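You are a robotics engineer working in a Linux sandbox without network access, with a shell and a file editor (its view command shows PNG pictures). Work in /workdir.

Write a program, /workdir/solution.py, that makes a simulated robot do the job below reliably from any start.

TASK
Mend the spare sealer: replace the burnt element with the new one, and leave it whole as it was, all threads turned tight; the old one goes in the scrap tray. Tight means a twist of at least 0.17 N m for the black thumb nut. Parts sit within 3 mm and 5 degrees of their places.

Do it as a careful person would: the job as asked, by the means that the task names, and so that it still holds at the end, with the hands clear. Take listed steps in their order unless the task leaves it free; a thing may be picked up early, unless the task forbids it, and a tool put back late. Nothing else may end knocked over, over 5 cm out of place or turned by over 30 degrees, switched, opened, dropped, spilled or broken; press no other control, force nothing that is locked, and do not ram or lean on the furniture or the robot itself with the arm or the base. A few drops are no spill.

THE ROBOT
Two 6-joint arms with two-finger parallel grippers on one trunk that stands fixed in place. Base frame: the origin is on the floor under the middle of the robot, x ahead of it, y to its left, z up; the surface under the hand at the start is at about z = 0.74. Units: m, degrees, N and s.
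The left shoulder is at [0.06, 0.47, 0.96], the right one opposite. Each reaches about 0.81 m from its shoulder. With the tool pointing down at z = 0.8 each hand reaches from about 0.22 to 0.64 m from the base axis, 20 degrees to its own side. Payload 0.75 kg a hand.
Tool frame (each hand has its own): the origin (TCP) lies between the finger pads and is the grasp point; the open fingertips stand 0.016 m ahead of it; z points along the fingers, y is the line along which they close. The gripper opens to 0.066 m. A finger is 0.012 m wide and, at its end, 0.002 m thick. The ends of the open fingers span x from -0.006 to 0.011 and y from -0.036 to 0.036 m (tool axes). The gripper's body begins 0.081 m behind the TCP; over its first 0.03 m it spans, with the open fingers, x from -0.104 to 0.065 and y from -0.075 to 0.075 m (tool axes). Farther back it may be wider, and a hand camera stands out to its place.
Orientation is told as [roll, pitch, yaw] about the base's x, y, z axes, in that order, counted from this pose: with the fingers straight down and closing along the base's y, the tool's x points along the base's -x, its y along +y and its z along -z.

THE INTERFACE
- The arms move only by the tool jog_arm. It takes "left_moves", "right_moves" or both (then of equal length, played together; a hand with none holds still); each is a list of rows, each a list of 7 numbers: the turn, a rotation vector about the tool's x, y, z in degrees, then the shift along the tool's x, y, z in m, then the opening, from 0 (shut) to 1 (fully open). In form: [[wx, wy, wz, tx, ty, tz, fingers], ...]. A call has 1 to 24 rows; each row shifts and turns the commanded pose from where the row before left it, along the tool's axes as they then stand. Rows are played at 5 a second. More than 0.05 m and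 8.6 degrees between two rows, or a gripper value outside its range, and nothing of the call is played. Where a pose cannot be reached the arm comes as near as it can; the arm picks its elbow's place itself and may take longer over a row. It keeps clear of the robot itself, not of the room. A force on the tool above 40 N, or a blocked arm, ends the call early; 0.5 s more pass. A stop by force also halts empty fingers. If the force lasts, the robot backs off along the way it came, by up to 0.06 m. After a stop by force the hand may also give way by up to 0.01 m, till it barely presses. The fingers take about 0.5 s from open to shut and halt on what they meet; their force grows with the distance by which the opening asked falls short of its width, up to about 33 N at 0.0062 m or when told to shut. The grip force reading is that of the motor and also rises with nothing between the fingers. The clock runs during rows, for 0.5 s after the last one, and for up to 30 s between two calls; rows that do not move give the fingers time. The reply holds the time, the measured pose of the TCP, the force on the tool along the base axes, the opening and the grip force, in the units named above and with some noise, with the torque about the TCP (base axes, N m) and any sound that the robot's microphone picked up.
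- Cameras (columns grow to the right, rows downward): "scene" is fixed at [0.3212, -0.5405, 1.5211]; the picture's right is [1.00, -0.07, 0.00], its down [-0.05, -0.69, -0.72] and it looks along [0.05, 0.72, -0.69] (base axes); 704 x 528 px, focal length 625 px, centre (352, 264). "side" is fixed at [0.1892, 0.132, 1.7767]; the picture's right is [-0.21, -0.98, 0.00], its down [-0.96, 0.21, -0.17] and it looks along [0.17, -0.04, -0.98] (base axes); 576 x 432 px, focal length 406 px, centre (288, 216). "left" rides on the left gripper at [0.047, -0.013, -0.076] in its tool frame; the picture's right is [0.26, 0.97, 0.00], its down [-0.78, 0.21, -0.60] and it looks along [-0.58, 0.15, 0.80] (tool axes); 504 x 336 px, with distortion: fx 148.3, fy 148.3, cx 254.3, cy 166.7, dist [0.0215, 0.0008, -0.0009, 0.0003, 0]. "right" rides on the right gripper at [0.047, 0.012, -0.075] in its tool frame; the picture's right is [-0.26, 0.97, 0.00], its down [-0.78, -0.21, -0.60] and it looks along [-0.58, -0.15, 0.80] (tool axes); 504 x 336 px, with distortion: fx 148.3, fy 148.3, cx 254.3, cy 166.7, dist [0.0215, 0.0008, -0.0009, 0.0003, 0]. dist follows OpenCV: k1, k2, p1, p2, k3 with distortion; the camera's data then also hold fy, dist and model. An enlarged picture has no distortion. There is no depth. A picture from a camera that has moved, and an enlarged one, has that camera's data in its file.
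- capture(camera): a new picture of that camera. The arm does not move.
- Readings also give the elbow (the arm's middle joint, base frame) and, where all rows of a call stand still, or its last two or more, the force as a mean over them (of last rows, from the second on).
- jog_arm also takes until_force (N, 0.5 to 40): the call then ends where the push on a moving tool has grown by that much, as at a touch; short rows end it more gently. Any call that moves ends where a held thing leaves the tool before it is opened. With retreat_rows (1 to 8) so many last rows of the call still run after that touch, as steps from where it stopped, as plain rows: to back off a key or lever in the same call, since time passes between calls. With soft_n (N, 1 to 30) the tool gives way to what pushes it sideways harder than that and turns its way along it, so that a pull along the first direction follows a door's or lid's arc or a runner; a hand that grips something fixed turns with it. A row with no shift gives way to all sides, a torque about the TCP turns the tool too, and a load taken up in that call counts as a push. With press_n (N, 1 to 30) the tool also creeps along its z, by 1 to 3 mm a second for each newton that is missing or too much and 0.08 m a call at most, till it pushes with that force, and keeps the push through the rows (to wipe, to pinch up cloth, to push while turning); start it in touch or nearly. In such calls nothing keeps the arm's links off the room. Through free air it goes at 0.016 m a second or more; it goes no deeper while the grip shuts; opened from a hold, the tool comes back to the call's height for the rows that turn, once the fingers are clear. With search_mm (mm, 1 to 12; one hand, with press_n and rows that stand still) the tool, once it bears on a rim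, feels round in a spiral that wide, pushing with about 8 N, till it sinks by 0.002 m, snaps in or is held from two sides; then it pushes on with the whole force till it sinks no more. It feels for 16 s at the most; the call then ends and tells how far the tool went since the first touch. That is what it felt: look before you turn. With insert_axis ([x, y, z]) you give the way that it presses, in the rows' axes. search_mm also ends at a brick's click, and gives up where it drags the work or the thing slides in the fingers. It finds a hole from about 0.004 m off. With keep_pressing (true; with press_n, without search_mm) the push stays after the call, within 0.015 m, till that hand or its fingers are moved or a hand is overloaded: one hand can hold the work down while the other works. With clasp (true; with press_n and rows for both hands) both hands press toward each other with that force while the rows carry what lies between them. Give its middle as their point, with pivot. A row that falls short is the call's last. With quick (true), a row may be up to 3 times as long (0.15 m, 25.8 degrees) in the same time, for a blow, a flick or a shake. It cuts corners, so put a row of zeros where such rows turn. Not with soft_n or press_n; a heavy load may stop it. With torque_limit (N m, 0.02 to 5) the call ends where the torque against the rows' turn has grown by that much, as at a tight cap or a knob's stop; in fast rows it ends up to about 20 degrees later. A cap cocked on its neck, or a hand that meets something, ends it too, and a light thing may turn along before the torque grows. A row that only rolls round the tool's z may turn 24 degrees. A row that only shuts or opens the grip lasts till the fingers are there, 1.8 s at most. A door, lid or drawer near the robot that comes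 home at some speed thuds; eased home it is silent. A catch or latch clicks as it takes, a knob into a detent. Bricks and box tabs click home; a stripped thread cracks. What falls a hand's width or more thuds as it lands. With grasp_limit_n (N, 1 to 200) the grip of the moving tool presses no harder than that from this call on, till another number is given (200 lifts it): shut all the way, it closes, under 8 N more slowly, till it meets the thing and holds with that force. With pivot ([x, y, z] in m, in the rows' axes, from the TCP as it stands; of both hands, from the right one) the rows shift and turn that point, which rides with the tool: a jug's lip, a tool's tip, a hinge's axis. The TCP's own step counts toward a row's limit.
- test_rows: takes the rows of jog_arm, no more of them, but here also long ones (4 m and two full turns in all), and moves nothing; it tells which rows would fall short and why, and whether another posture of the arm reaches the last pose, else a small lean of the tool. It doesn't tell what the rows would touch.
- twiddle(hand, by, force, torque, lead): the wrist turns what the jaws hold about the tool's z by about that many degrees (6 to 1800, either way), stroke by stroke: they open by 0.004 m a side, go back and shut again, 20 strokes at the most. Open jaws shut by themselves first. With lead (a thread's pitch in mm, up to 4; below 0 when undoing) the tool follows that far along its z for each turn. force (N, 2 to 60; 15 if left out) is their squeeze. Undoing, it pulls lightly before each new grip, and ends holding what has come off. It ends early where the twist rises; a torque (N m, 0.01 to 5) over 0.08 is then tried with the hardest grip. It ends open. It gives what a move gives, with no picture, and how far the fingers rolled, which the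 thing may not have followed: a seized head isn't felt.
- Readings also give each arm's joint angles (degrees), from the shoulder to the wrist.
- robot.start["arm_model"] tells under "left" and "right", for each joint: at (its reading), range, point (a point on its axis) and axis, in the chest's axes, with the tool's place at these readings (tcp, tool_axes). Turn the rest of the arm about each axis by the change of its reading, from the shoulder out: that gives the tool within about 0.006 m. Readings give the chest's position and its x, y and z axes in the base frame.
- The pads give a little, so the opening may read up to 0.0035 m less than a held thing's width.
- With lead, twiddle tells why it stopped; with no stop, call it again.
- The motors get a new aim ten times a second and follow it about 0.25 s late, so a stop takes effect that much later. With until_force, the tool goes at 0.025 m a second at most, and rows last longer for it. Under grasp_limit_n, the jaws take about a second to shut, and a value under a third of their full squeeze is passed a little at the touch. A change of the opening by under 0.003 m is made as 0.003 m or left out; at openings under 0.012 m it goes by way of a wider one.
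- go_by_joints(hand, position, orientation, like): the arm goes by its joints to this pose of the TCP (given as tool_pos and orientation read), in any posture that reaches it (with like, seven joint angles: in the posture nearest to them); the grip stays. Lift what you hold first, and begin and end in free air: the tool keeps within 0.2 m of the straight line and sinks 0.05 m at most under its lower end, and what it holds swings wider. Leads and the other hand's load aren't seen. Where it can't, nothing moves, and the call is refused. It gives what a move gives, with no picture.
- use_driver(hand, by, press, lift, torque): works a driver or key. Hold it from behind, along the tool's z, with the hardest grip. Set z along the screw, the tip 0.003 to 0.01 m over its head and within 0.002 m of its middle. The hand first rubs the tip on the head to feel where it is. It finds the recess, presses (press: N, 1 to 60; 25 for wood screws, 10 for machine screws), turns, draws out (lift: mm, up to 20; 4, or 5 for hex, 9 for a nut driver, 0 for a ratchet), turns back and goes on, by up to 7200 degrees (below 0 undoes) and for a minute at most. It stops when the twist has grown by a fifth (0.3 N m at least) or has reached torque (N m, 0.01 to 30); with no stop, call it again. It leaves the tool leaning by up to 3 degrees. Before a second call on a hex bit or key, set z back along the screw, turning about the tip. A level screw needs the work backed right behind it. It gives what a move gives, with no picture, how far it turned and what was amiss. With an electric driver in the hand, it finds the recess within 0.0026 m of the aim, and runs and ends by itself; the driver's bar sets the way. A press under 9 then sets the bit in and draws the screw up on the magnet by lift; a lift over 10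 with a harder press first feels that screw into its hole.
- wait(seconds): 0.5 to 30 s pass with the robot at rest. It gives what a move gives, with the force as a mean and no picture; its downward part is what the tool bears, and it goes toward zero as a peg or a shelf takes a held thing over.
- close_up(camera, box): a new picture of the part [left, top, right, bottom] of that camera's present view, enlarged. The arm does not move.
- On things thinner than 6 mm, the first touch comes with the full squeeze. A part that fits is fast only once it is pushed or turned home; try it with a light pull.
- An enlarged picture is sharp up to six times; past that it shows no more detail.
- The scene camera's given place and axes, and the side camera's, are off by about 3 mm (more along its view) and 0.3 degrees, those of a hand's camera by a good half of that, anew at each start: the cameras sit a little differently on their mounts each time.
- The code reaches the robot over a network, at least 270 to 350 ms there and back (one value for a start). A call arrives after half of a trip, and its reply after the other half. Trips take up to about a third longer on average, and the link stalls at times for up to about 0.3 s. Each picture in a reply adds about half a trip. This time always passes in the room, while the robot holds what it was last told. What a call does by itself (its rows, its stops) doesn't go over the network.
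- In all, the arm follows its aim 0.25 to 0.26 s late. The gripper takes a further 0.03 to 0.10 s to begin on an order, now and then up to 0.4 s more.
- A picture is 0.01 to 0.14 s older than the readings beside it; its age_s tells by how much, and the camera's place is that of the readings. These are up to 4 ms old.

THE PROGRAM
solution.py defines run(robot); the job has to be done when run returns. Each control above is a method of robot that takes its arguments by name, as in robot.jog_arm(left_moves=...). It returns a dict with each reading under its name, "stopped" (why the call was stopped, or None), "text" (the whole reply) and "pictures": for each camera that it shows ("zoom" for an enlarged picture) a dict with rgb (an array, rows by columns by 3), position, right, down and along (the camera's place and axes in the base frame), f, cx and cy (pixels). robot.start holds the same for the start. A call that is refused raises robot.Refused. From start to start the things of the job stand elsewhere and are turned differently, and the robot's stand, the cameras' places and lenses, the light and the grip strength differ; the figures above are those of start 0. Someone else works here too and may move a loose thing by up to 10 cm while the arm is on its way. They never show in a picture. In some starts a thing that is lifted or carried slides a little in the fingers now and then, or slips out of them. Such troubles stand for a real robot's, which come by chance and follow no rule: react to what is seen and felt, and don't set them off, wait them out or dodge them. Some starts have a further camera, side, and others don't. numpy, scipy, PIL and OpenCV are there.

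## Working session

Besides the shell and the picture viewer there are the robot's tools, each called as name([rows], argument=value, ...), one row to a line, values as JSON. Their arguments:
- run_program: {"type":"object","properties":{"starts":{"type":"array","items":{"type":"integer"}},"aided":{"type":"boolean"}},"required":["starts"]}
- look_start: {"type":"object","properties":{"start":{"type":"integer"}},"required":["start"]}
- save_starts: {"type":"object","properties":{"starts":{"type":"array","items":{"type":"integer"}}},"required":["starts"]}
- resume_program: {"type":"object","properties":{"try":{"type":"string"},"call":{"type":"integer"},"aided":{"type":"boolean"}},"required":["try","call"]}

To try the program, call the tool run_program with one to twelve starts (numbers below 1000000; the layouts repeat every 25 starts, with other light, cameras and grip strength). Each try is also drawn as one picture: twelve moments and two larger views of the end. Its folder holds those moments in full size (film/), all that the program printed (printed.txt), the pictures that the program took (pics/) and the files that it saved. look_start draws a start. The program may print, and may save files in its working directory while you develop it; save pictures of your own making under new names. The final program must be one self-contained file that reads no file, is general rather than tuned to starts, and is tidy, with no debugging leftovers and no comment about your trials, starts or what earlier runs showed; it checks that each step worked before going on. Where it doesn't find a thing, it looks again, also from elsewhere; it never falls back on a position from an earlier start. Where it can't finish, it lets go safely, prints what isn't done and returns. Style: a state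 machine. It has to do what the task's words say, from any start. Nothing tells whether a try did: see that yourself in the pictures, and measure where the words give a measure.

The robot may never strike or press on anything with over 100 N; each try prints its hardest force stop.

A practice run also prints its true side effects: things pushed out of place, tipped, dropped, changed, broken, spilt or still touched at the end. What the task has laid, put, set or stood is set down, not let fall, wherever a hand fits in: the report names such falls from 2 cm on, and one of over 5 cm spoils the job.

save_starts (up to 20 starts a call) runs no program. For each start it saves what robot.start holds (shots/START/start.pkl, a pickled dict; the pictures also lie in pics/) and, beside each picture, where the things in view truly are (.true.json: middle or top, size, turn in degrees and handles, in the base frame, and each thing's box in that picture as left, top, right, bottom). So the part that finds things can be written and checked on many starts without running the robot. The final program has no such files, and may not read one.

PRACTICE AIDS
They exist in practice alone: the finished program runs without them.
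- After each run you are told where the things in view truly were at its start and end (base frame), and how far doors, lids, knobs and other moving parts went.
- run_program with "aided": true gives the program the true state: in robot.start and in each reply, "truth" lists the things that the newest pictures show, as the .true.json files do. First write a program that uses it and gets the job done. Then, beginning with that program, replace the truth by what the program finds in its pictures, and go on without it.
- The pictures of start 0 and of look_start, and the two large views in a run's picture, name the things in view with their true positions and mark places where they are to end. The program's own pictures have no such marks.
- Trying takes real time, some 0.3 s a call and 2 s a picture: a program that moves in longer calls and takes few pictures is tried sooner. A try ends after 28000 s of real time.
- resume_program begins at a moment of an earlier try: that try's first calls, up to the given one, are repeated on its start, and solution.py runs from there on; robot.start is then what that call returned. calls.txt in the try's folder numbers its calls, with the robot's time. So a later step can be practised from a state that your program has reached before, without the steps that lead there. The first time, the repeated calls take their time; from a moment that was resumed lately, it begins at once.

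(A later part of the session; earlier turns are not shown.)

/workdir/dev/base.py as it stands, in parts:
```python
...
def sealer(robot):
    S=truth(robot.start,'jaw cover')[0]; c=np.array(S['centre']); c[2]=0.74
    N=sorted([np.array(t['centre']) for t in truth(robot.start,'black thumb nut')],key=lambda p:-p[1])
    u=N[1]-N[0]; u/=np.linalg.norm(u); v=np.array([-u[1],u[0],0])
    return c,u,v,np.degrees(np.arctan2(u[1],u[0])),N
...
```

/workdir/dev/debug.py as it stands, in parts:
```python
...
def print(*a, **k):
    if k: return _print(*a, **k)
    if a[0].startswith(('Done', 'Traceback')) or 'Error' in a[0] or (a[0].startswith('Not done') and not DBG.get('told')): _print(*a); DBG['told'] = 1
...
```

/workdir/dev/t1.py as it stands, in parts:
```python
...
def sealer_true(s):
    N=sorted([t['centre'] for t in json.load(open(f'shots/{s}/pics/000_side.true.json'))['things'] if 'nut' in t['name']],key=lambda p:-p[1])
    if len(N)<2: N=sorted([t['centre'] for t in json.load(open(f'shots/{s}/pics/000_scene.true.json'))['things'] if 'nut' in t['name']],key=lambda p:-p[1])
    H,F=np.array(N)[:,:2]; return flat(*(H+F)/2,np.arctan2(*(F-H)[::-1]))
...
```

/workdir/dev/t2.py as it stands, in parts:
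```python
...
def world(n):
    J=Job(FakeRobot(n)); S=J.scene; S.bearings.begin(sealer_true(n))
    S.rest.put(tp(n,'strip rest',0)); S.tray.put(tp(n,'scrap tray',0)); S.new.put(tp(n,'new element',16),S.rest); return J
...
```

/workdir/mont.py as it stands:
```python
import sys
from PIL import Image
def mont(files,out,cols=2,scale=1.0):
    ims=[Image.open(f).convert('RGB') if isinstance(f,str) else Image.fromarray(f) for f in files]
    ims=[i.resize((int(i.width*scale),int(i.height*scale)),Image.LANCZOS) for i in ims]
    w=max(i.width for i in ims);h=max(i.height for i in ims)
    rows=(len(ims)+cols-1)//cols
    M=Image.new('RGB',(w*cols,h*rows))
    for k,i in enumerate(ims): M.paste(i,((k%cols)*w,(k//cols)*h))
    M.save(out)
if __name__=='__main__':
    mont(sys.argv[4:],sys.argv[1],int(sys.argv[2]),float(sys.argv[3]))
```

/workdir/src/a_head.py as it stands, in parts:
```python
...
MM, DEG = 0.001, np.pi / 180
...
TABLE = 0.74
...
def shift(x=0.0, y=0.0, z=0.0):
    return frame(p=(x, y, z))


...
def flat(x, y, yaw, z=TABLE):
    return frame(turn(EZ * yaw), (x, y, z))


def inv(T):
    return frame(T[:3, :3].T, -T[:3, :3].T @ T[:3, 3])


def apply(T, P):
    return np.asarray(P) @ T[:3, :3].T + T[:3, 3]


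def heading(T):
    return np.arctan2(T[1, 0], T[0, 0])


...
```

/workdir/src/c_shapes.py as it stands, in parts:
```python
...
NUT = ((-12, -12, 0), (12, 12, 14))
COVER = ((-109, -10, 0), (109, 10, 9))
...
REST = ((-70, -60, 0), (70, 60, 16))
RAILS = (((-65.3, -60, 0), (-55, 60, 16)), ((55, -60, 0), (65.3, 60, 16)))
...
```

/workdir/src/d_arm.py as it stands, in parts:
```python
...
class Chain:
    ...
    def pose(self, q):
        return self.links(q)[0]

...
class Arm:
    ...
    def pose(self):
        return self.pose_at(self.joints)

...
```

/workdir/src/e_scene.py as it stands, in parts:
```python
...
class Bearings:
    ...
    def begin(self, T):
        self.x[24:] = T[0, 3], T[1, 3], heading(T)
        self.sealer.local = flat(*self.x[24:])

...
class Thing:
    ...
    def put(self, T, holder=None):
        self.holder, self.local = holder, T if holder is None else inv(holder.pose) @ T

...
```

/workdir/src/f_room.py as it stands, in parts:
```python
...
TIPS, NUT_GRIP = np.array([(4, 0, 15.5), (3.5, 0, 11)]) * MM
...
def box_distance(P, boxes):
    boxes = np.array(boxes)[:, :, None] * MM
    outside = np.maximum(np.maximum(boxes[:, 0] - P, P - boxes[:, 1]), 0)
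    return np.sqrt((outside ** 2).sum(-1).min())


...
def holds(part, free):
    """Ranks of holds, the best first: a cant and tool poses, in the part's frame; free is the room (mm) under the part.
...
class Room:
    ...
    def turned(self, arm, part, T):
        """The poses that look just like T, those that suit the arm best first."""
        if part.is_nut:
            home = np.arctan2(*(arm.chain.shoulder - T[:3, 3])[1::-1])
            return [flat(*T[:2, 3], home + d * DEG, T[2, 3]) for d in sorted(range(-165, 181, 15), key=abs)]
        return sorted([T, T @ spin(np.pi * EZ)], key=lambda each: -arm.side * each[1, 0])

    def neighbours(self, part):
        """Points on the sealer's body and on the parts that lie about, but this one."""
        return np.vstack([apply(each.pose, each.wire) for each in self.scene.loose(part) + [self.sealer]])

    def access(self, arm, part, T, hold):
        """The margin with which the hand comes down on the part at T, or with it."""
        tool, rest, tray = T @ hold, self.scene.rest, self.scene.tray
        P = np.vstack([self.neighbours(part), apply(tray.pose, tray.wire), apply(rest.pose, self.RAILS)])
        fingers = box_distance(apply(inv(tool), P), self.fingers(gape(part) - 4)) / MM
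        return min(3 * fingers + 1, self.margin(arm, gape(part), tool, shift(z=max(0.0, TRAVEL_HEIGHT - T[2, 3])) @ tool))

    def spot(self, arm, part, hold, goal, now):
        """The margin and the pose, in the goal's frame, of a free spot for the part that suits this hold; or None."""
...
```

```bash
cd /workdir && cat src/d_arm.py; sed -n 1,400p src/e_scene.py
```

```text
# ---------------------------------------------------------------- the arms

def read_pose(position, angles):
    return frame(Rotation.from_euler("xyz", angles, degrees=True).as_matrix() * (-1, 1, -1), position)


class Chain:
    """The six joints of one arm; angles in radians."""

    SAG = np.array([0, 1.54, 1.42, 5.0, 3.5, 0]) * DEG
    PLAY = np.array([0.23, 0.12, 0.19, 0.11, 0.11, 0.29]) * DEG
    DRAG = np.array([0, 0.79, 0.68, 0, 0, 0]) * DEG

    def __init__(self, start, hand):
        model = start["arm_model"][hand]
        self.used = [i for i, a in enumerate(model["axis"]) if np.linalg.norm(a) > 0.5]
        chest = frame(np.array(start["chest axes"]).T, start["chest position"])
        self.at = np.array(model["at"])[self.used] * DEG
        self.range = np.array(model["range"])[self.used] * DEG
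        self.points = apply(chest, np.array(model["point"])[self.used])
        self.axes = unit(np.array(model["axis"])[self.used] @ chest[:3, :3].T)
        self.tool = chest @ frame(Rotation.from_matrix(np.array(model["tool_axes"]).T).as_matrix(), model["tcp"])
        self.shoulder = self.points[1]

    def links(self, q):
        T, axes, points = np.eye(4), [], []
        for axis, point, angle in zip(self.axes, self.points, q - self.at):
            axes.append(T[:3, :3] @ axis)
            points.append(apply(T, point))
            T = T @ spin(axis * angle, point)
        return T @ self.tool, np.array(axes), np.array(points)

    def pose(self, q):
        return self.links(q)[0]

    def trail(self, q):
        """By how much each joint sags under gravity, and the play that friction gives it to either side."""
        T, axes, points = self.links(q)
        masses = ((0.5, 1, (points[1] + points[2]) / 2), (0.7, 3, (points[2] + points[4]) / 2), (1.0, 5, apply(T, -0.11 * EZ)))
        load = sum(m * np.cross(axes, at - points)[:, 2] * (np.arange(6) <= last) for m, last, at in masses)
        return self.SAG * load, self.PLAY + self.DRAG * np.abs(load)

    def solve(self, goal, q):
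        """Joint angles near q for this pose, and whether they reach it."""
        for _ in range(30):
            T, axes, points = self.links(q)
            miss = np.r_[goal[:3, 3] - T[:3, 3], cv2.Rodrigues(goal[:3, :3] @ T[:3, :3].T)[0].ravel()]
            if np.abs(miss).max() < 2e-5:
                return q, True
            J = np.vstack([np.cross(axes, T[:3, 3] - points).T, axes.T])
            d = np.linalg.solve(J.T @ J + 1e-6 * np.eye(6), J.T @ miss)
            q = q + d * min(1.0, 0.6 / np.abs(d).max())
        return q, False

    def posture(self, goal, offsets):
        """Joint readings for this pose with the elbow up, and the degrees to spare at the tightest joint (below 0: none)."""
        wrist = apply(goal, -0.2 * EZ) - self.shoulder
        beyond = (np.linalg.norm(wrist) - 0.61) / MM
        if beyond > 0:
            return None, -10 - beyond / 5
        toward = np.arctan2(wrist[1], wrist[0])
        roll = (heading(goal) - toward) % (2 * np.pi) - np.pi
        up = np.sign(self.axes[0, 2])
        q, solved = self.solve(goal, np.array([up * toward, 0.5, 1.2, 0, 1.3, -up * roll]))
        q -= offsets
        spare = min(*(q - self.range[:, 0]), *(self.range[:, 1] - q), (q[2] - 18 * DEG) / 2, q[4] - 7 * DEG) / DEG if solved else -10
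        return q if spare > 0 else None, spare


class Arm:
    """One arm. Poses are true ones: the readings corrected by what the hand's camera has shown.

    Friction lets each joint trail its command, so the command is led by that play in the joint's direction.
    """

    def __init__(self, link, hand):
        self.link, self.hand, self.side = link, hand, 1 if hand == "left" else -1
        self.chain = Chain(link.state, hand)
        self.error = np.zeros(12)
        self.told_mount = inv(self.chain.tool) @ View(link.robot.start["pictures"][hand]).pose
        self.mount = self.told_mount
        self.home = pointing_down(np.array([0.22, 0.52 * self.side, 1.0]), np.pi)
        self.opening, self.load = self.width, None
        self.aim, self.way, self.bias = self.joints, np.zeros(6), np.zeros(6)
        self.command = self.order()

    def anchor(self):
        """Rows are relative, so give the arm one absolute command: to stay where it is."""
        self.aim, self.way = self.joints, np.zeros(6)
        T = self.order()
        position = T[:3, 3].round(4)
        angles = Rotation.from_matrix(T[:3, :3] * (-1, 1, -1)).as_euler("xyz", degrees=True).round(1)
        self.link.call("go_by_joints", hand=self.hand, position=position.tolist(), orientation=angles.tolist(),
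                       like=self.reading("joint angles").tolist())
        self.command = read_pose(position, angles)

    def order(self):
        """The command that holds the joints at their aim."""
        sag, play = self.chain.trail(self.aim)
        T = self.chain.pose(self.aim + sag + self.way * play)
        return frame(turn(self.bias[3:]) @ T[:3, :3], T[:3, 3] + self.bias[:3])

    def reading(self, name):
        return np.array(self.link.state[f"{self.hand}_{name}"])

    @property
    def width(self):
        return float(self.reading("grip_width")) / MM

    @property
    def joints(self):
        T = read_pose(self.reading("tool_pos"), self.reading("orientation"))
        return self.chain.solve(T, self.reading("joint angles")[self.chain.used] * DEG)[0]

    def pose_at(self, q, error=None):
        error = self.error if error is None else error
        return self.chain.pose(q + error[:6]) @ twist(error[6:])

    @property
    def pose(self):
        return self.pose_at(self.joints)

    def posture(self, T):
        """Joint angles for this true pose, or None, and the degrees to spare."""
        return self.chain.posture(T @ inv(twist(self.error[6:])), self.error[:6])

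    def joints_for(self, poses):
        path, q = [], self.aim + self.error[:6]
        for T in poses:
            q, solved = self.chain.solve(T @ inv(twist(self.error[6:])), q)
            if not solved:
                raise Trouble(f"the {self.hand} hand cannot reach there")
            path.append(q - self.error[:6])
        return path

    def row(self, q, opening):
        self.way = np.clip(self.way + 8 * (q - self.aim) / self.chain.trail(q)[1], -1, 1)
        self.aim, self.opening = q, opening
        d = untwist(inv(self.command) @ self.order())
        w, t = (d[3:] / DEG).round(2), d[:3].round(4)
        self.command = self.command @ twist(np.r_[t, w * DEG])
        return [*w.tolist(), *t.tolist(), float(np.clip(opening / OPENING, 0, 1))]

    def play_rows(self, steps, **options):
        """Play (joints, opening in mm) steps; returns why the robot stopped early, if it did."""
        for i in range(0, len(steps), 24):
            rows = [self.row(q, opening) for q, opening in steps[i:i + 24]]
            reply = self.link.call("jog_arm", **{self.hand + "_moves": rows}, **options)
            if reply["stopped"] or "out of reach" in reply["text"]:
                self.anchor()
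                return reply["stopped"] or "out of reach"
        return None

    def sweep(self, postures, pace=30):
        """Joint angles that run evenly through these postures, pace mm a row at the most."""
        path = []
        for a, b in zip(postures, postures[1:]):
            poses = [self.chain.pose(a + (b - a) * s) for s in np.linspace(0, 1, 5)]
            d = np.array([untwist(inv(A) @ B) for A, B in zip(poses, poses[1:])])
            n = int(4 * max(np.linalg.norm(d[:, :3], axis=1).max() / (pace * MM), np.linalg.norm(d[:, 3:], axis=1).max() / (6.5 * DEG))) + 1
            path += [a + (b - a) * (i + 1) / n for i in range(n)]
        return path

    def learn(self):
        """After a move through free air: go on from where the joints are, and put what they missed by down to bias."""
        q = self.joints
        T, axes, points = self.chain.links(q)
        short, play = self.aim - q, self.chain.trail(q)[1]
        way = np.where(np.abs(self.way) == 1, self.way, np.clip(self.way + short / play, -1, 1))
        rest = short - (way - self.way) * play
        self.bias += 0.2 * np.r_[rest @ np.cross(axes, T[:3, 3] - points), rest @ axes]
        self.aim, self.way = q, way

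    def follow(self, path, opening=None, hold=1, free=True, **options):
        """Go through these joint angles; False if a torque limit among the options cut that short."""
        opening = self.opening if opening is None else opening
        stopped = self.play_rows([(q, opening) for q in path + path[-1:] * hold], **options)
        if stopped and not ("torque_limit" in options and "torque" in stopped):
            raise Trouble(f"the {self.hand} hand was {stopped}")
        if free and gap(self.pose, self.pose_at(self.aim)) > 22 * MM:
            self.anchor()
            raise Trouble(f"the {self.hand} hand is held back")
        if free:
            self.learn()
        return not stopped

    def move(self, *goals, pace=10, **how):
        """Straight lines through the goals, pace mm a row."""
        poses = [self.pose_at(self.aim)]
        for T in goals:
            poses += between(poses[-1], T, pace * MM, 6.5 * DEG)
        return self.follow(self.joints_for(poses[1:]), **how)

    def grip(self, opening):
        self.play_rows([(self.aim, opening)] * 2)

    def settle(self, T, points=((0, 0, 0.012),), within=1.0, tries=5):
        """Correct until these points of the tool lie within so many mm of where T puts them (height counts half)."""
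        for n in range(tries + 1):
            miss = np.linalg.norm((apply(self.pose, points) - apply(T, points)) * (1, 1, 0.5), axis=1).max() / MM
            if miss < within * (1 + 0.15 * n) or n == tries:
                return miss
            self.move(T, pace=5)

    def look(self, points=()):
        """The hand camera's whole view, then a close-up of each of these points that it shows."""
        whole = np.array([504.0, 336])
        views = [self.view(np.r_[0, 0, whole])]
        for point in points:
            P = apply(inv(views[0].pose), point)
            centre, size = views[0].pixels(P), whole / np.clip(32 * P[2], 1.5, 6)
            if views[0].sees(centre + np.array([(0, 0), (-6, 0), (6, 0), (0, -6), (0, 6)])).any():
                corner = np.clip(centre - size / 2, 0, whole - size)
                views.append(self.view(np.r_[corner, corner + size]))
        return views

    def view(self, box):
        view = self.link.picture(self.hand, box)
        view.joints = self.chain.solve(view.pose @ inv(self.told_mount), self.joints)[0]
        view.pose = self.pose_at(view.joints) @ self.mount
        for side in (-1, 1):
            view.hide(apply(inv(self.mount), finger_corners(self.width, side)))
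        return view

    def fit_mount(self):
        """Find the camera's true place on the hand from the outline of the fingertips."""
        guesses, cov = [inv(T) for T in around(self.told_mount, 2, 2)], spread(2.5, 2.5, 2.5, 0.02, 0.02, 0.02)
        for opening in (20, OPENING):
            self.grip(opening)
            self.link.call("wait", seconds=0.5)
            view = self.link.picture(self.hand, (189, 110, 315, 194))
            fit = max((Fit([view], T, lambda eye: finger_edges(self.width), cov) for T in guesses), key=lambda each: each.share)
            if fit.share < 0.7:
                return False
            guesses, cov = [fit.T], fit.cov
        self.mount = inv(fit.T)
        return True


class Link:
    """The robot and its latest readings."""

    def __init__(self, robot):
        self.robot, self.state = robot, dict(robot.start)
        self.gains = {name: white_balance(pic["rgb"]) for name, pic in robot.start["pictures"].items()}
        self.fixed = {name: pic["rgb"].shape[1::-1] for name, pic in robot.start["pictures"].items() if name not in HANDS}

    def call(self, control, **arguments):
        try:
            reply = getattr(self.robot, control)(**arguments)
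        except self.robot.Refused as why:
            raise Trouble(f"{control} was refused: {why}")
        self.state.update(reply)
        return reply

    def picture(self, camera, box):
        return View(self.call("close_up", camera=camera, box=[float(v) for v in box])["pictures"]["zoom"], self.gains[camera])


# ---------------------------------------------------------------- what is where

class Bearings:
    """A Kalman filter on both arms' errors (joint offsets, and a drifting rest at the tool) and the sealer's place."""

    DRIFT = np.diag(spread(1.2, 1.2, 1.2, 0.3, 0.3, 0.3))
    LOOSE = np.array([15 * MM, 15 * MM, 4 * DEG]) ** 2

    def __init__(self, arms, sealer):
        self.arms, self.sealer, self.seen_at = arms, sealer, {}
        self.x = np.zeros(27)
        self.P = np.diag(np.r_[np.tile(np.r_[np.full(6, (2.5 * DEG) ** 2), self.DRIFT], 2), self.LOOSE])

    def doubt(self, mm, degrees):
        """The sealer may have shifted by about this much."""
        self.P[24:, 24:] += np.diag([mm * MM, mm * MM, degrees * DEG]) ** 2

    def begin(self, T):
        self.x[24:] = T[0, 3], T[1, 3], heading(T)
        self.sealer.local = flat(*self.x[24:])

    def expect(self, arm, q, x):
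        """The sealer's pose in the camera, and how it changes with the state."""
        k = 12 * self.arms.index(arm)
        def pose(x):
            return inv(arm.pose_at(q, x[k:k + 12]) @ arm.mount) @ flat(*x[24:])
        T, H = pose(x), np.zeros((6, 27))
        for i in [*range(k, k + 12), 24, 25, 26]:
            H[:, i] = untwist(inv(T) @ pose(x + 1e-4 * np.eye(27)[i])) / 1e-4
        return T, H

    def sight(self, arm, views, model, guess=None):
        """Fit the sealer in these views of a hand's camera and learn from it; False if it is not there."""
        self.doubt(0.3, 0.1)
        q, k = views[0].joints, 12 * self.arms.index(arm)
        keep = np.ones(27)
        keep[k + 6:k + 12] = 0.95 * np.exp(-np.linalg.norm(q - self.seen_at.get(arm.hand, q)) / (40 * DEG))
        x, P = self.x * keep, self.P * np.outer(keep, keep)
        P[k + 6:k + 12, k + 6:k + 12] += np.diag(self.DRIFT * (1 - keep[k + 6] ** 2))
        T, H = self.expect(arm, q, x)
        prior = 4 * H @ P @ H.T + spread(2, 2, 1, 0.3, 0.3, 0.5)
        fit = Fit(views, T, model, prior) if guess is None else None
        if not (fit and (fit.share > 0.55 and fit.hits > 30 or fit.share > 0.75 and fit.hits > 12)):
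            fit = Fit(views, T if guess is None else inv(views[0].pose) @ guess, model, prior, reach=13)
            if fit.share < (0.45 if guess is None else 0.55) or fit.hits < 30:
                return False
        best = x
        for _ in range(3):
            T, H = self.expect(arm, q, best)
            gain = P @ H.T @ np.linalg.inv(H @ P @ H.T + 2 * fit.cov + spread(0.1, 0.1, 0.1, 0.05, 0.03, 0.03))
            best = x + gain @ (untwist(inv(T) @ fit.T) + H @ (best - x))
        self.x, self.P, self.seen_at[arm.hand] = best, P - gain @ H @ P, q
        self.sealer.local = flat(*best[24:])
        for i, each in enumerate(self.arms):
            each.error = best[12 * i:12 * i + 12]
        for view in views:
            view.pose = arm.pose_at(q) @ arm.mount
        return True


class Thing:
    """How a thing looks and where it is believed to be: local is its pose on its holder (a hand, another thing or none)."""

    def __init__(self, name, box, edges, pattern, marks=(), seat=None):
        self.name, self.box, self.edges, self.pattern, self.seat = name, np.array(box, float), edges, pattern, seat
        self.marks = np.reshape(marks, (-1, 3)) * MM
        self.wire, self.corners, self.is_nut = wire(box), wire(box, 999), box is NUT
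        self.holder, self.local, self.seen = None, seat, False

    @property
    def pose(self):
        return self.local if self.holder is None else self.holder.pose @ self.local

    def put(self, T, holder=None):
        self.holder, self.local = holder, T if holder is None else inv(holder.pose) @ T

    def covers(self, P, margin=0.0):
        """Whether all these points lie over its footprint, widened by margin mm."""
        P = apply(inv(self.pose), P)[..., :2] / MM
        return bool(((P > self.box[0, :2] - margin) & (P < self.box[1, :2] + margin)).all())


def masked(views, things):
    """Copies of the views that leave these things out."""
    views = [copy.copy(view) for view in views]
    for view in views:
        view.clear = view.clear.copy()
        for thing in things:
            P = apply(inv(view.pose) @ thing.pose, thing.wire)
            if (P[:, 2] > 0.02).any():
                view.hide(P[P[:, 2] > 0.02])
    return views


class Scene:
    """The things of the job, kept up to date from the cameras."""

    STANDING = spread(6, 6, 3, 0.8, 0.5, 3)
    LYING = spread(5, 5, 3, 1, 1.5, 3)
    ASTRAY = spread(10, 10, 10, 2, 5, 3)
    HELD = spread(3, 2, 3, 1.5, 3, 1.5)

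    def __init__(self, link, arms):
        def strip(name, box, edges, colour, plates, seat):
            holes = [(end * STUD_X, 0, box[1][2]) for end in (-1, 1)]
            return Thing(name, box, edges, strip_pattern(box, colour, plates), holes, shift(z=seat * MM))

        self.link = link
        self.sealer = Thing("sealer", BODY, self.sealer_edges, self.sealer_pattern)
        self.rest = Thing("strip rest", REST, rest_edges, rest_pattern)
        self.tray = Thing("scrap tray", TRAY, tray_edges, tray_pattern)
        self.cover = strip("cover", COVER, cover_edges, ORANGE, -1, COVER_SEAT)
        self.burnt = strip("burnt element", ELEMENT, element_edges((), 1.5), WOOD, 1, ELEMENT_SEAT)
        self.new = strip("new element", ELEMENT, element_edges((-2, 2), 3), WHITE, -1, ELEMENT_SEAT)
        self.nuts = [Thing(name, NUT, nut_edges, nut_pattern, (0, 0, 14), shift(x * MM, 0, NUT_SEAT * MM))
                     for name, x in (("front nut", STUD_X), ("rear nut", -STUD_X))]
        self.parts = [self.cover, self.burnt, self.new, *self.nuts]
        for part in (self.cover, self.burnt, *self.nuts):
            part.holder = self.sealer
        self.bearings = Bearings(arms, self.sealer)

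    def mounted(self, part):
        return part.holder is self.sealer

    def loose(self, but=None):
        """The parts that lie about."""
        return [part for part in self.parts if part is not but and part.holder in (None, self.rest, self.tray)]

    def misfit(self, part):
        """How far (mm) the part's holes are from their studs at the most: sideways, and above its seat."""
        holes = apply(inv(self.sealer.pose) @ part.pose, part.marks)
        d = (holes[np.argsort(holes[:, 0])] - apply(part.seat, part.marks)) / MM
        return np.hypot(d[:, 0], d[:, 1]).max(), d[:, 2].max()

    def floor(self, point):
        """The height of what lies under this point."""
        return TABLE + MM * max([0] + [z for thing, z in ((self.sealer, 48), (self.rest, 5), (self.tray, 4)) if thing.covers(point, 10)])

    def level(self, part, holder):
        """The height (mm) at which a part comes to lie when it is put on this holder."""
        if holder is self.sealer:
            return part.seat[2, 3] / MM + THREAD * part.is_nut
        return 4 if holder is self.tray else 5 if part.is_nut else 16

    def support(self, part):
        """Tell from a part's pose what holds it."""
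        aside, high = self.misfit(part)
        holders = ((self.sealer, aside < 5 and high < (THREAD + 4 if part.is_nut else 4)),
                   (self.rest, self.rest.covers(part.pose[:3, 3]) and part.pose[2, 3] < TABLE + 22 * MM),
                   (self.tray, self.tray.covers(apply(part.pose, part.corners), 2) and part.pose[2, 3] < TABLE + 15 * MM))
        return next((holder for holder, holds in holders if holds), None)

    def sealer_pattern(self, eye):
        S = [body_pattern(eye)] + [spots(nut.seat[0, 3] / MM + np.array([-7, 7]), (-4, 4), 81, BLACK) for nut in self.nuts if self.mounted(nut)]
        return np.vstack(S + [spots(range(-75, 76, 25), (-5, 5), 66.5, ORANGE)] * self.mounted(self.cover))

    def sealer_edges(self, eye, without=None):
        """The body with whatever shows on top of it at present."""
        top = [strip for strip in (self.cover, self.burnt, self.new) if self.mounted(strip)][:1]
        E = np.vstack([body_edges(eye)] + [placed(strip.edges, strip.local)(eye) for strip in top if strip is not without])
        for nut in self.nuts:
            x = nut.seat[0, 3]
            if not self.mounted(nut):
                E = np.vstack([E, placed(stud_edges, shift(x))(eye)])
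                continue
            T = shift(x, 0, nut.local[2, 3])
            E = np.vstack([unhidden(E, eye, [nut.box + T[:3, 3] / MM])] + [placed(nut_edges, T)(eye)] * (nut is not without))
        return unhidden(E, eye, [CHEEKS, PRESS_ARM])

    def fit(self, thing, views, guesses, prior, least=0.55):
        """The thing's pose near one of the guesses if these views show at least that share of its edges there, else None."""
        if thing.is_nut:
            prior = prior * np.diag([1, 1, 1, 0.1, 0.1, 1e-4])
        twins = [part.pose for part in self.parts if part is not thing and (part.box == thing.box).all()]
        best, sharp = None, False
        for guess in guesses:
            fit = Fit(views, inv(views[0].pose) @ guess, thing.edges, prior)
            if any(gap(views[0].pose @ fit.T, twin) < 14 * MM for twin in twins):
                continue
            if best is None or fit.hits * fit.share > best.hits * best.share:
                best = fit
            sharp = (np.diag(best.cov)[:2] < 0.3 * np.diag(prior)[:2]).all() and best.hits > 12
            if sharp and best.share > 0.87:
                break
        thing.seen = sharp and best.share > least
        return views[0].pose @ best.T if thing.seen else None

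    def fit_load(self, arm, views):
        """The load may have slid between the fingers, and a strip may have swivelled too."""
        moves = ((3, 0), (-3, 0)) if arm.load.is_nut else ((0, 4), (0, -4), (7, 0), (-7, 0), (0, 10), (0, -10), (16, 0), (-16, 0))
        slides = [shift(x * MM, 0, z * MM) @ spin(angle * DEG * EY, np.array([4, 0, 6]) * MM) for x, angle in ((0, 0), *moves) for z in (0, 5)]
        T = self.fit(arm.load, views, [arm.pose @ slide @ arm.load.local for slide in slides], self.HELD)
        if T is not None:
            arm.load.put(T, arm)

    def fit_part(self, part, views, least):
        guesses = around(part.pose, 5, 5) if part.is_nut else around(part.pose, 9, 5) + around(part.pose, 18, 5)[3:]
        if part.holder in (self.rest, self.tray):
            guesses.insert(0, levelled(part.pose, TABLE + self.level(part, part.holder) * MM))
        T = self.fit(part, views, guesses, self.LYING, least)
        if T is not None:
            part.put(flat(*T[:2, 3], heading(part.pose), T[2, 3]) if part.is_nut else unrolled(T), part.holder)

    def fit_stand(self, stand, views, guesses):
        """Follow the rest or the tray by whatever shows of its outline; it is gone only if much of that is amiss."""
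        views, fits = masked(views, self.loose() + [self.sealer]), []
        for guess in guesses:
            fit = Fit(views, inv(views[0].pose) @ guess, stand.edges, self.STANDING / 4, reach=5)
            if fit.share > 0.75 and fit.hits > max([20] + [first.hits + 8 for first in fits[:1]]):
                stand.put(levelled(views[0].pose @ fit.T, TABLE))
                stand.seen = True
                return
            fits.append(fit)
        stand.seen = fits[0].seen - fits[0].hits < max(fits[0].hits, 14)

    def watch(self, arm, thing, least=0.55):
        """Look from where the hand is, and learn the places of its load, the standing things and the thing; False if that is not there."""
        views = arm.look([P for each in (thing, arm.load) if each for P in apply(each.pose, each.marks)])
        if arm.load:
            self.fit_load(arm, views)
            views = masked(views, [arm.load])
        self.sealer.seen = self.bearings.sight(arm, views, lambda eye: self.sealer_edges(eye, thing))
        for stand in (self.rest, self.tray):
            self.fit_stand(stand, views[:1], around(stand.pose, 8, 8) if stand is thing else [stand.pose])
        if self.mounted(thing) and not self.sealer.seen:
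            return False
        if thing in self.parts:
            self.fit_part(thing, views, 0.4 if thing.is_nut and self.mounted(thing) else least)
        return thing.seen

    def fixed_views(self):
        return [self.link.picture(camera, (0, 0) + size) for camera, size in self.link.fixed.items()]

    def candidates(self, thing, views, near, span, turns):
        """Poses within span (m) and turns (degrees) of near that have the thing's colours, the best first."""
        if thing in self.parts:
            views = masked(views, self.loose(thing) + [nut for nut in self.nuts if nut is not thing])
        yaws = heading(near) + (np.zeros(1) if thing.is_nut else np.arange(-turns, turns + 1, 2) * DEG)
        heights, step = ((2, 16, 32, 50), 3) if thing in self.parts else ((0,), 4)
        found = [each for view in views for z in heights
                 for each in locate(view, thing.pattern, near[:2, 3], span, yaws, TABLE + z * MM, step * MM)]
        return [T for score, T in sorted(found, key=lambda each: -each[0]) if score > 0.25]

    def search(self, arm, thing, near):
        """Seek a thing in the hand camera's whole view; True if it was found."""
        views = masked(arm.look(), [arm.load] if arm.load else [])
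        if thing is not self.sealer:
            self.bearings.sight(arm, views, self.sealer.edges)
        if thing in (self.rest, self.tray):
            views = masked(views, [self.sealer])
        guesses = self.candidates(thing, views, near, 0.13, 30)
        if thing is self.sealer:
            return any(self.bearings.sight(arm, views, thing.edges, T) for T in guesses)
        if thing not in self.parts:
            guesses = around(guesses[0] if guesses else near, 6, 6)
            T = self.fit(thing, masked(views, self.loose()), guesses, self.STANDING, 0.68)
            thing.put(thing.pose if T is None else levelled(T, TABLE))
            return thing.seen
        seat, before = self.sealer.pose @ shift(z=thing.is_nut * THREAD * MM) @ thing.seat, thing.pose
        guesses = ([seat] if gap(seat, before) < 60 * MM else []) + guesses[:8]
        best = self.fit(thing, views, guesses, self.ASTRAY)
        for T in ([] if best is None else [best]) + guesses[:3]:
            thing.put(T)
            if self.watch(arm, thing, 0.68):
                thing.put(thing.pose, self.support(thing))
                return True
        thing.put(before)
        return False
```

```bash
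cd /workdir && cat dev/rim.py | head -40; cat dev/t2.py | head -30; tail -70 runs/037_start196017/calls.txt | cut -c1-170; cat dev/debug.py
```

```text
exec(open('/workdir/dev/t2.py').read())
import re
from multiprocessing import Pool
from collections import Counter
def setup(n):
    J=world(n); S=J.scene
    for u,x in zip(S.nuts,(.02,-.02)): u.put(S.rest.pose@shift(x,-.004,.005),S.rest)
    S.cover.put(S.rest.pose@shift(0,.038,.016),S.rest); L=inv(S.sealer.pose)@S.tray.pose
    S.tray.put(S.sealer.pose@flat(L[0,3],max(.078,L[1,3]-.04),0,0)); return J
def first(J):
    w=J.room.way(J.arms,J.scene.burnt,J.scene.tray,0); return round(abs(untwist(w[2])[3]/DEG)) if w else 99
def one(n):
    rng=np.random.default_rng(n); J=setup(n%12); S=J.scene; out=[]
    while len(out)<8:
        x,y,yaw=rng.normal(size=3)*(35,18,10); T=flat(x*MM,y*MM,yaw*DEG,0); ends=apply(T,[(-.109,0,0),(.109,0,0)])/MM
        z=[4 if abs(e[0])<132 and abs(e[1])<28 else 48 if e[1]<-42 else 26 for e in ends]
        if z==[4,4] or y>37: continue
        S.burnt.put(S.tray.pose@shift(z=np.mean(z)*MM)@T@spin(-np.arctan2(z[1]-z[0],210)*EY)); out.append((n%12,x,y,yaw,*z,first(J)))
    return out
J=setup(5); J.scene.tray.put(flat(.551,.029,-96*DEG)); J.scene.burnt.put(flat(.559,.083,-107*DEG,.7565)@spin(6.5*DEG*EY)); print('case',first(J))
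with Pool(2) as P: R=np.array(sum(P.map(one,range(12)),[]))
print(Counter(R[:,-1].tolist()))
exec(open('/workdir/dev/t1.py').read())
for f in('d_arm','e_scene','f_room','g_job'): exec(open(f'/workdir/src/{f}.py').read())
class FakeRobot:
    def go_by_joints(s,**k): return {}
    def __init__(s,n): s.start=pickle.load(open(f'shots/{n}/start.pkl','rb'))
def tp(s,name,dz):
    for c in('side','scene'):
        for t in json.load(open(f'shots/{s}/pics/000_{c}.true.json'))['things']:
            if t['name']==name and 'centre' in t: return flat(*t['centre'][:2],(t['yaw']%180-180)*DEG,TABLE+dz*MM)
def world(n):
    J=Job(FakeRobot(n)); S=J.scene; S.bearings.begin(sealer_true(n))
    S.rest.put(tp(n,'strip rest',0)); S.tray.put(tp(n,'scrap tray',0)); S.new.put(tp(n,'new element',16),S.rest); return J
np.set_printoptions(precision=1,suppress=True,linewidth=200)
281 588.2 s jog_arm
282 588.5 s close_up
283 589.0 s close_up
284 590.5 s jog_arm
285 595.3 s jog_arm
286 596.8 s jog_arm
287 601.6 s jog_arm
288 601.9 s close_up
289 602.4 s close_up
290 603.9 s jog_arm
291 608.7 s jog_arm
292 610.1 s jog_arm
293 615.0 s jog_arm
294 615.3 s close_up
295 615.8 s close_up
296 617.3 s jog_arm
297 622.3 s jog_arm
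298 623.7 s jog_arm
299 628.6 s jog_arm
300 628.9 s close_up
301 629.4 s close_up
302 630.9 s jog_arm
303 635.8 s jog_arm
304 637.2 s jog_arm
305 642.0 s jog_arm
306 642.4 s close_up
307 642.8 s close_up
308 644.3 s jog_arm
309 649.1 s jog_arm
310 650.8 s jog_arm
311 652.4 s jog_arm
312 652.7 s close_up
313 653.2 s close_up
314 656.3 s jog_arm
315 656.6 s close_up
316 657.1 s close_up
317 659.0 s jog_arm
318 661.3 s jog_arm
319 661.6 s close_up
320 662.1 s close_up
321 663.8 s jog_arm
322 666.0 s jog_arm
323 668.1 s jog_arm
324 670.7 s jog_arm
325 671.0 s close_up
326 671.5 s close_up
327 675.1 s jog_arm
328 675.4 s close_up
329 675.9 s close_up
330 676.4 s close_up
331 678.3 s jog_arm
332 679.7 s jog_arm
333 680.0 s close_up
334 680.5 s close_up
335 681.0 s close_up
336 682.5 s jog_arm
337 684.3 s jog_arm
338 685.5 s jog_arm
339 686.8 s jog_arm
340 688.0 s jog_arm
341 689.8 s jog_arm
342 692.6 s jog_arm
343 693.0 s close_up
344 693.4 s close_up
345 693.9 s close_up
346 697.1 s jog_arm
347 698.9 s jog_arm
348 700.6 s jog_arm
349 706.6 s jog_arm
350 707.6 s jog_arm

# ---- development hooks
import pickle, time, os
np.set_printoptions(precision=2, suppress=True, linewidth=170)
DBG = dict(n=0, k=0, log=[], fits=[])
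DBG['f'] = open('dbg.txt', 'w', buffering=1)
def say(*a): print(f"[{DBG['n']}]", *a, file=DBG['f'])
def truth(name): return [t for t in DBG.get('truth', []) if name in t['name']]
_call = Link.call
def call(self, control, **k):
    r = _call(self, control, **k); DBG['n'] += 1
    if r.get('truth') and r.get('pictures'): DBG['truth'] = r['truth']
    DBG['log'].append((DBG['n'], control, k, {a: b for a, b in r.items() if a not in ('pictures', 'text', 'truth')}))
    if r.get('stopped') or 'out of reach' in r['text'] or 'sound' in r['text']: say('  !!', r.get('stopped'), [l for l in r['text'].split('\n') if not l.startswith(('left_', 'right_', 'chest', 'time_s')) and 'joints allow' not in l])
    return r
Link.call = call
_picture = Link.picture
def picture(self, camera, box):
    v = _picture(self, camera, box); v.n = DBG['n']; v.camera = camera; v.told = v.pose.copy(); return v
Link.picture = picture
def overlay(v, T, E, img=None):
    img = (255 * (v.rgb / 255.) ** .75).astype(np.uint8) if img is None else img
    e, uv, n, ok = match(v, T, E, 2)
    p = v.pixels(apply(T, e[:, :3])); good = ok & (np.abs(((p - uv) * n).sum(1)) < 1)
    for a, m, g in zip(p, n, good):
        t = np.array([-m[1], m[0]]) * 1.2
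        cv2.line(img, tuple(((a - t) * 16).astype(int).tolist()), tuple(((a + t) * 16).astype(int).tolist()), (0, 255, 0) if g else (255, 0, 255), 1, cv2.LINE_AA, 4)
    return img
_fit = Fit.__init__
def fit_init(self, views, T, model, prior, *a, **k):
    _fit(self, views, T, model, prior, *a, **k); DBG['k'] += 1
    name = getattr(model, '__name__', 'm')
    self.dbg = (views, model, name); DBG['last'] = self
def save_fit(self, tag):
    views, model, name = self.dbg; name = tag
    DBG['fits'].append(dict(name=name, n=[v.n for v in views], T=self.T, share=self.share, hits=self.hits, pose=views[0].pose.copy(), clear=[cv2.imencode('.png', v.clear)[1] for v in views]))
    E = model(inv(self.T)[:3, 3]); im = np.hstack([cv2.resize(overlay(v, self.T, E), (504, 332)) for v in views])
    cv2.putText(im, f"{views[0].n} {name} {self.share:.2f} {self.hits:.0f}", (4, 14), 0, 0.5, (255, 255, 0), 1)
    cv2.imwrite(f"fit{views[0].n:04d}_{tag.split()[0]}.jpg", im[..., ::-1], [1, 88])
Fit.__init__ = fit_init
def mmdeg(x): return np.r_[x[:3] / MM, x[3:] / DEG]
_sight = Bearings.sight
def sight(self, arm, views, model, guess=None):
    before = inv(self.sealer.pose) @ arm.pose
    ok = _sight(self, arm, views, model, guess); f = DBG['last']; after = inv(self.sealer.pose) @ arm.pose
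    save_fit(f, 'sealer'); say('  sight', arm.hand, ok, f'{f.share:.2f} {f.hits:.0f} corr', r1((after[:3, 3] - before[:3, 3]) / MM), r1(untwist(after @ inv(before))[3:] / DEG), 'S', r1(self.x[24:] / [MM, MM, DEG]))
    return ok
Bearings.sight = sight
DBG['joints'] = []
_follow = Arm.follow
def follow(self, path, opening=None, hold=1, free=True, **k):
    out = _follow(self, path, opening, hold, False, **k); q = self.joints
    DBG['joints'].append((self.hand, free, q, self.chain.solve(self.command, q)[0], self.way.copy(), self.aim.copy()))
    if free: self.learn()
    A, B = self.pose_at(q), self.pose_at(path[-1])
    if DBG.get('moves'): say('  move', self.hand, len(path), 'miss', (apply(A, (0, 0, .012)) - apply(B, (0, 0, .012))) / MM, untwist(A @ inv(B))[3:] / DEG, 'q', (q / DEG).round())
    return out
Arm.follow = follow
def dump(): pickle.dump((DBG['log'], DBG['fits'], DBG['joints']), open('log.pkl', 'wb'))

def r1(x): return '(' + ' '.join(f'{v:.1f}' for v in x) + ')'
_sfit = Scene.fit
def sfit(self, thing, views, guesses, prior, *a):
    made = []; init = Fit.__init__
    def spy(f, *a, **k): init(f, *a, **k); made.append(f)
    Fit.__init__ = spy
    try: out = _sfit(self, thing, views, guesses, prior, *a)
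    finally: Fit.__init__ = init
    if not made: say('  see', thing.name, 'no guesses'); return out
    f = max(made, key=lambda f: f.hits * f.share); save_fit(f, thing.name); P = views[0].pose @ f.T
    say('  see', thing.name, 'held' if isinstance(thing.holder, Arm) else '', out is not None, f'{f.share:.2f} {f.hits:.0f} n{made.index(f)}/{len(made)} moved', r1(mmdeg(untwist(inv(guesses[0]) @ P))), 'sd', r1(mmdeg(np.sqrt(np.diag(f.cov)))[:3]), 'onS', r1((inv(self.sealer.pose) @ P)[:3, 3] / MM))
    return out
Scene.fit = sfit
_stand = Scene.fit_stand
def fit_stand(self, stand, views, guesses):
    T = stand.pose; _stand(self, stand, views, guesses); f = DBG['last']; d = mmdeg(untwist(inv(T) @ stand.pose))
    if (np.abs(d).max() > 2.5 or DBG.get('target') is stand):
        save_fit(f, stand.name); say('  track', stand.name, stand.seen, f'{f.share:.2f} {f.hits:.0f} moved', r1(d[[0, 1, 5]]), 'onS', r1((inv(self.sealer.pose) @ stand.pose)[:2, 3] / MM))
Scene.fit_stand = fit_stand
_watch = Scene.watch
def watch(self, arm, thing, *a): DBG['target'] = thing; return _watch(self, arm, thing, *a)
Scene.watch = watch
_print = print
def print(*a, **k):
    if k: return _print(*a, **k)
    if a[0].startswith(('Done', 'Traceback')) or 'Error' in a[0] or (a[0].startswith('Not done') and not DBG.get('told')): _print(*a); DBG['told'] = 1
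def brief(): return '; '.join(f"{t['name'].split()[-1] if 'element' not in t['name'] else t['name'][:3]} {r1(np.array(t['centre']) / MM)} {t.get('yaw')} {t.get('tilt')}" for t in DBG.get('truth', []) if 'centre' in t and any(k in t['name'] for k in ('nut', 'cover', 'element')))
def snapshot(job):
    s = job.scene; T = [s.sealer, s.rest, s.tray] + s.parts; H = [None] + job.arms + T
    return dict(x=s.bearings.x, P=s.bearings.P, seen=s.bearings.seen_at, things=[(H.index(t.holder), t.local) for t in T], tasks=[(H.index(a), H.index(b)) for a, b in job.tasks], tight=[H.index(t) for t in job.tight], arm=job.arms.index(job.arm),
                arms=[dict(mount=a.mount, told_mount=a.told_mount, error=a.error, opening=a.opening, bias=a.bias, aim=a.aim, way=a.way, command=a.command, load=H.index(a.load)) for a in job.arms], missing=[H.index(t) for t in job.missing])
def wrap(name):
    f = getattr(Job, name)
    def g(self):
        say('STATE', name, [(p.name, g.name) for p, g in self.tasks[:1]], f"t={self.link.state['time_s']:.0f}")
        if self.surveyed and not self.uncalibrated: pickle.dump(snapshot(self), open(f"snap{DBG['n']:04d}.pkl", 'wb'))
        if name == DBG.get('stop') or len(self.tasks) == DBG.get('stop'): raise KeyboardInterrupt
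        try: f(self)
        except Trouble as e: say('TROUBLE', e); raise
        finally:
            if DBG.get('truth'): say('  truth', brief())
    g.__name__ = name; setattr(Job, name, g)
for name in 'survey calibrate search undo draw_up take set_down fit tighten back_off finish'.split():
    if hasattr(Job, name): wrap(name)
def run(robot):
    import traceback
    try:
        if 'SNAP' in globals():
            import base64
            d = pickle.loads(base64.b64decode(SNAP)); DBG['n'] = SNAP_N
            robot.start['arm_model'] = d['arm_model']; keep = Arm.anchor; Arm.anchor = lambda self: None
            robot.start['pictures'] = {**{k: dict(v, rgb=np.zeros(v['rgb'], np.uint8)) for k, v in d['pictures'].items()}}
            job = Job(robot); job.link.gains = d.get('gains') or dict.fromkeys(job.link.gains, 1.0); Arm.anchor = keep; s = job.scene; T = [s.sealer, s.rest, s.tray] + s.parts; H = [None] + job.arms + T
            s.bearings.x, s.bearings.P, s.bearings.seen_at = d['x'], d['P'], d['seen']
            for t, (h, l) in zip(T, d['things']): t.holder, t.local = H[h], l
            for a, v in zip(job.arms, d['arms']): a.__dict__.update(v); a.load = H[v['load']]
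            job.tasks = [(H[a], H[b]) for a, b in d['tasks']] if 'tasks' in d else job.tasks[len(job.tasks) - d['left']:]; job.tight = [H[i] for i in d.get('tight', [])]; job.arm = job.arms[d['arm']]; job.surveyed, job.uncalibrated, job.missing = True, [], [H[i] for i in d['missing']]
        else:
            pickle.dump(dict(arm_model=robot.start['arm_model'], gains=Link(robot).gains, pictures={k: dict(v, rgb=v['rgb'].shape) for k, v in robot.start['pictures'].items()}), open('start.pkl', 'wb'))
            job = Job(robot)
        (EXPERIMENT if 'EXPERIMENT' in globals() else Job.run)(job)
    except KeyboardInterrupt: pass
    except Exception: say(traceback.format_exc()); print(traceback.format_exc()[-400:])
    finally: dump(); say('END')
```

```bash
cd /workdir && ls shots; nproc; cat dev/t1.py | head -30; cat > dev/spot.py <<'EOF'
exec(open('/workdir/dev/t2.py').read())
J=world(2017); S=J.scene; S.bearings.begin(sealer_true(2017)); print(S.sealer.pose[:3,3]/MM,heading(S.sealer.pose)/DEG,S.rest.pose[:3,3]/MM)
S.bearings.begin(flat(.451,.0865,-77*DEG)); S.rest.put(flat(.329,.097,-73*DEG)); S.new.put(flat(.287,.084,-73*DEG,TABLE+.016),S.rest)
S.nuts[0].put(flat(.33,.077,0,TABLE+.005),S.rest); S.nuts[1].put(flat(.327,.133,0,TABLE+.005),S.rest)
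print([n.local[:3,3]/MM for n in S.nuts])
for arm in J.arms:
  for cant,rank in holds(S.cover,9)[:1]:
    for hold in rank[:18]:
        st=[J.room.access(arm,S.cover,T,hold) for T in J.room.turned(arm,S.cover,S.cover.pose)]
        sp=J.room.spot(arm,S.cover,hold,S.rest,J.room.turned(arm,S.cover,S.cover.pose)[int(np.argmax(st))])
        print(arm.hand,apply(hold,TIPS)/MM,np.array(st),sp and (round(sp[0],1),sp[1][:3,3]/MM))
others=J.room.neighbours(S.cover)
for y in (38,32,44,26,49,-42): print(y,[round(box_distance(apply(inv(S.rest.pose@shift(x*MM,y*MM,.016)),others),[S.cover.box])/MM,1) for x in (0,15,-15,30,-30)])
print(COVER,REST,NUT,RAILS)
EOF
python dev/spot.py
```

```text
0
1
10
100014
10008
1003
11
150015
2
2017
20311
222216
3
300117
345618
4
44412
456719
5
500020
5105
6
612321
7
700022
70713
8
801223
83730
9
900000
950001
999902
2
import sys; sys.path.insert(0,'/workdir')
exec(open('/workdir/an4.py').read().split("if __name__")[0])
for f in('a_head','b_vision','c_shapes'): exec(open(f'/workdir/src/{f}.py').read())
from mont import mont
import time
def sealer_true(s):
    N=sorted([t['centre'] for t in json.load(open(f'shots/{s}/pics/000_side.true.json'))['things'] if 'nut' in t['name']],key=lambda p:-p[1])
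    if len(N)<2: N=sorted([t['centre'] for t in json.load(open(f'shots/{s}/pics/000_scene.true.json'))['things'] if 'nut' in t['name']],key=lambda p:-p[1])
    H,F=np.array(N)[:,:2]; return flat(*(H+F)/2,np.arctan2(*(F-H)[::-1]))
if os.path.exists('/tmp/a.png'): os.remove('/tmp/a.png')
def picfile(run,n):
    """picture taken at my call number n"""
    log=pickle.load(open(run+'/log.pkl','rb'))[0]; ns=[l[0] for l in log if l[1]=='close_up']
    fs=sorted(glob.glob(run+'/pics/*_zoom.png'),key=lambda f:int(os.path.basename(f).split('_')[0])); return fs[ns.index(n)]

def viewat(run,n):
    f=picfile(run,n); return View(load(f))
def fitof(run,n,name=None):
    F=[f for f in pickle.load(open(run+'/log.pkl','rb'))[1] if min(f['n'])<=n and (name is None or f['name']==name)]; return F[-1]
def draw(v,T,lines,crop=None,k=2,gamma=.75):
    im=cv2.resize((255*(v.rgb/255.)**gamma).astype(np.uint8),None,fx=k,fy=k,interpolation=cv2.INTER_CUBIC)
    for P,col in lines:
        u=(v.pixels(apply(T,np.array(P,float)*MM))+.5)*k-.5
        cv2.polylines(im,[(u*16).round().astype(np.int32)],False,col,1,cv2.LINE_AA,4)
    return im if crop is None else im[crop[1]*k:crop[3]*k,crop[0]*k:crop[2]*k]
def rect(x0,x1,y,z): return [(x0,-y,z),(x1,-y,z),(x1,y,z),(x0,y,z),(x0,-y,z)]
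def ring(x,z,a,b=None): return [(x+a*np.cos(t),(b or a)*np.sin(t),z) for t in np.linspace(0,2*np.pi,40)]
def backproject(v,T,uv,axis,value):
    o=inv(T)[:3,3]; d=inv(T)[:3,:3]@np.r_[(np.array(uv)-v.c)/v.f,1]; return ((o+d*(value*MM-o[axis])/d[axis])/MM).round(2)
def triang(obs):
[456.  89. 740.] -74.99507961713978 [329.  97. 740.]
[array([19.4, -4.9,  5. ]), array([-35. ,   8.6,   5. ])]
left [38.   0.  -2.5] [51.  27.3] None
left [26.   0.  -2.5] [50.9 33.6] None
left [50.   0.  -2.5] [41.4 19.3] (np.float64(6.0), array([15., 44., 16.]))
left [38.   0.  -1.6] [ 33.4 -20.4] (np.float64(4.4), array([15., 44., 16.]))
left [26.   0.  -1.6] [44.3  4.4] (np.float64(4.4), array([-0., 44., 16.]))
left [50.   0.  -1.6] [ 23.7 -24.6] (np.float64(4.2), array([15., 44., 16.]))
left [38.   0.  -0.8] [ 17.5 -33. ] None
left [26.   0.  -0.8] [ 28.8 -28.8] None
left [50.   0.  -0.8] [  6.3 -37.3] None
left [38.   0.  -1.6] [41.9 44.6] None
left [26.   0.  -1.6] [36.9 48.9] None
left [50.   0.  -1.6] [46.5 39.9] (np.float64(7.8), array([-30.,  44.,  16.]))
left [38.  0.  0.] [  1.3 -45. ] None
left [26.  0.  0.] [ 11.7 -40.7] None
left [50.  0.  0.] [  0.  -49.3] None
left [38.   0.   0.6] [-16.3 -53.9] None
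left [26.   0.   0.6] [ -6.6 -49.6] None
left [50.   0.   0.6] [-26.3 -58.3] None
right [38.   0.  -2.5] [-39.9 -58. ] None
right [26.   0.  -2.5] [-43.  -54.7] None
right [50.   0.  -2.5] [-36.9 -61.4] None
right [38.   0.  -1.6] [-30.6 -68.6] None
right [26.   0.  -1.6] [-33.5 -65.1] None
right [50.   0.  -1.6] [-27.7 -72. ] None
right [38.   0.  -0.8] [-21.9 -79. ] None
right [26.   0.  -0.8] [-24.6 -75.5] None
right [50.   0.  -0.8] [-20.  -82.6] None
right [38.   0.  -1.6] [-49.6 -47.8] None
right [26.   0.  -1.6] [-52.8 -44.7] None
right [50.   0.  -1.6] [-46.4 -51. ] None
right [38.  0.  0.] [ 10.7 -89.1] None
right [26.  0.  0.] [  2.8 -85.5] None
right [50.  0.  0.] [ 16.3 -92.8] None
right [38.   0.   0.6] [ 18.5 -96.7] None
right [26.   0.   0.6] [ 14.1 -93. ] None
right [50.   0.   0.6] [  22.2 -100.5] None
38 [np.float64(4.4), np.float64(4.4), np.float64(4.4), np.float64(4.4), np.float64(4.4)]
32 [np.float64(0.0), np.float64(0.0), np.float64(0.0), np.float64(0.0), np.float64(0.0)]
44 [np.float64(10.4), np.float64(10.4), np.float64(10.4), np.float64(10.4), np.float64(10.4)]
26 [np.float64(0.0), np.float64(0.0), np.float64(0.0), np.float64(0.0), np.float64(0.0)]
49 [np.float64(15.4), np.float64(15.4), np.float64(15.4), np.float64(15.4), np.float64(15.4)]
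-42 [np.float64(0.0), np.float64(0.0), np.float64(0.0), np.float64(0.0), np.float64(0.0)]
((-109, -10, 0), (109, 10, 9)) ((-70, -60, 0), (70, 60, 16)) ((-12, -12, 0), (12, 12, 14)) (((-65.3, -60, 0), (-55, 60, 16)), ((55, -60, 0), (65.3, 60, 16)))
```

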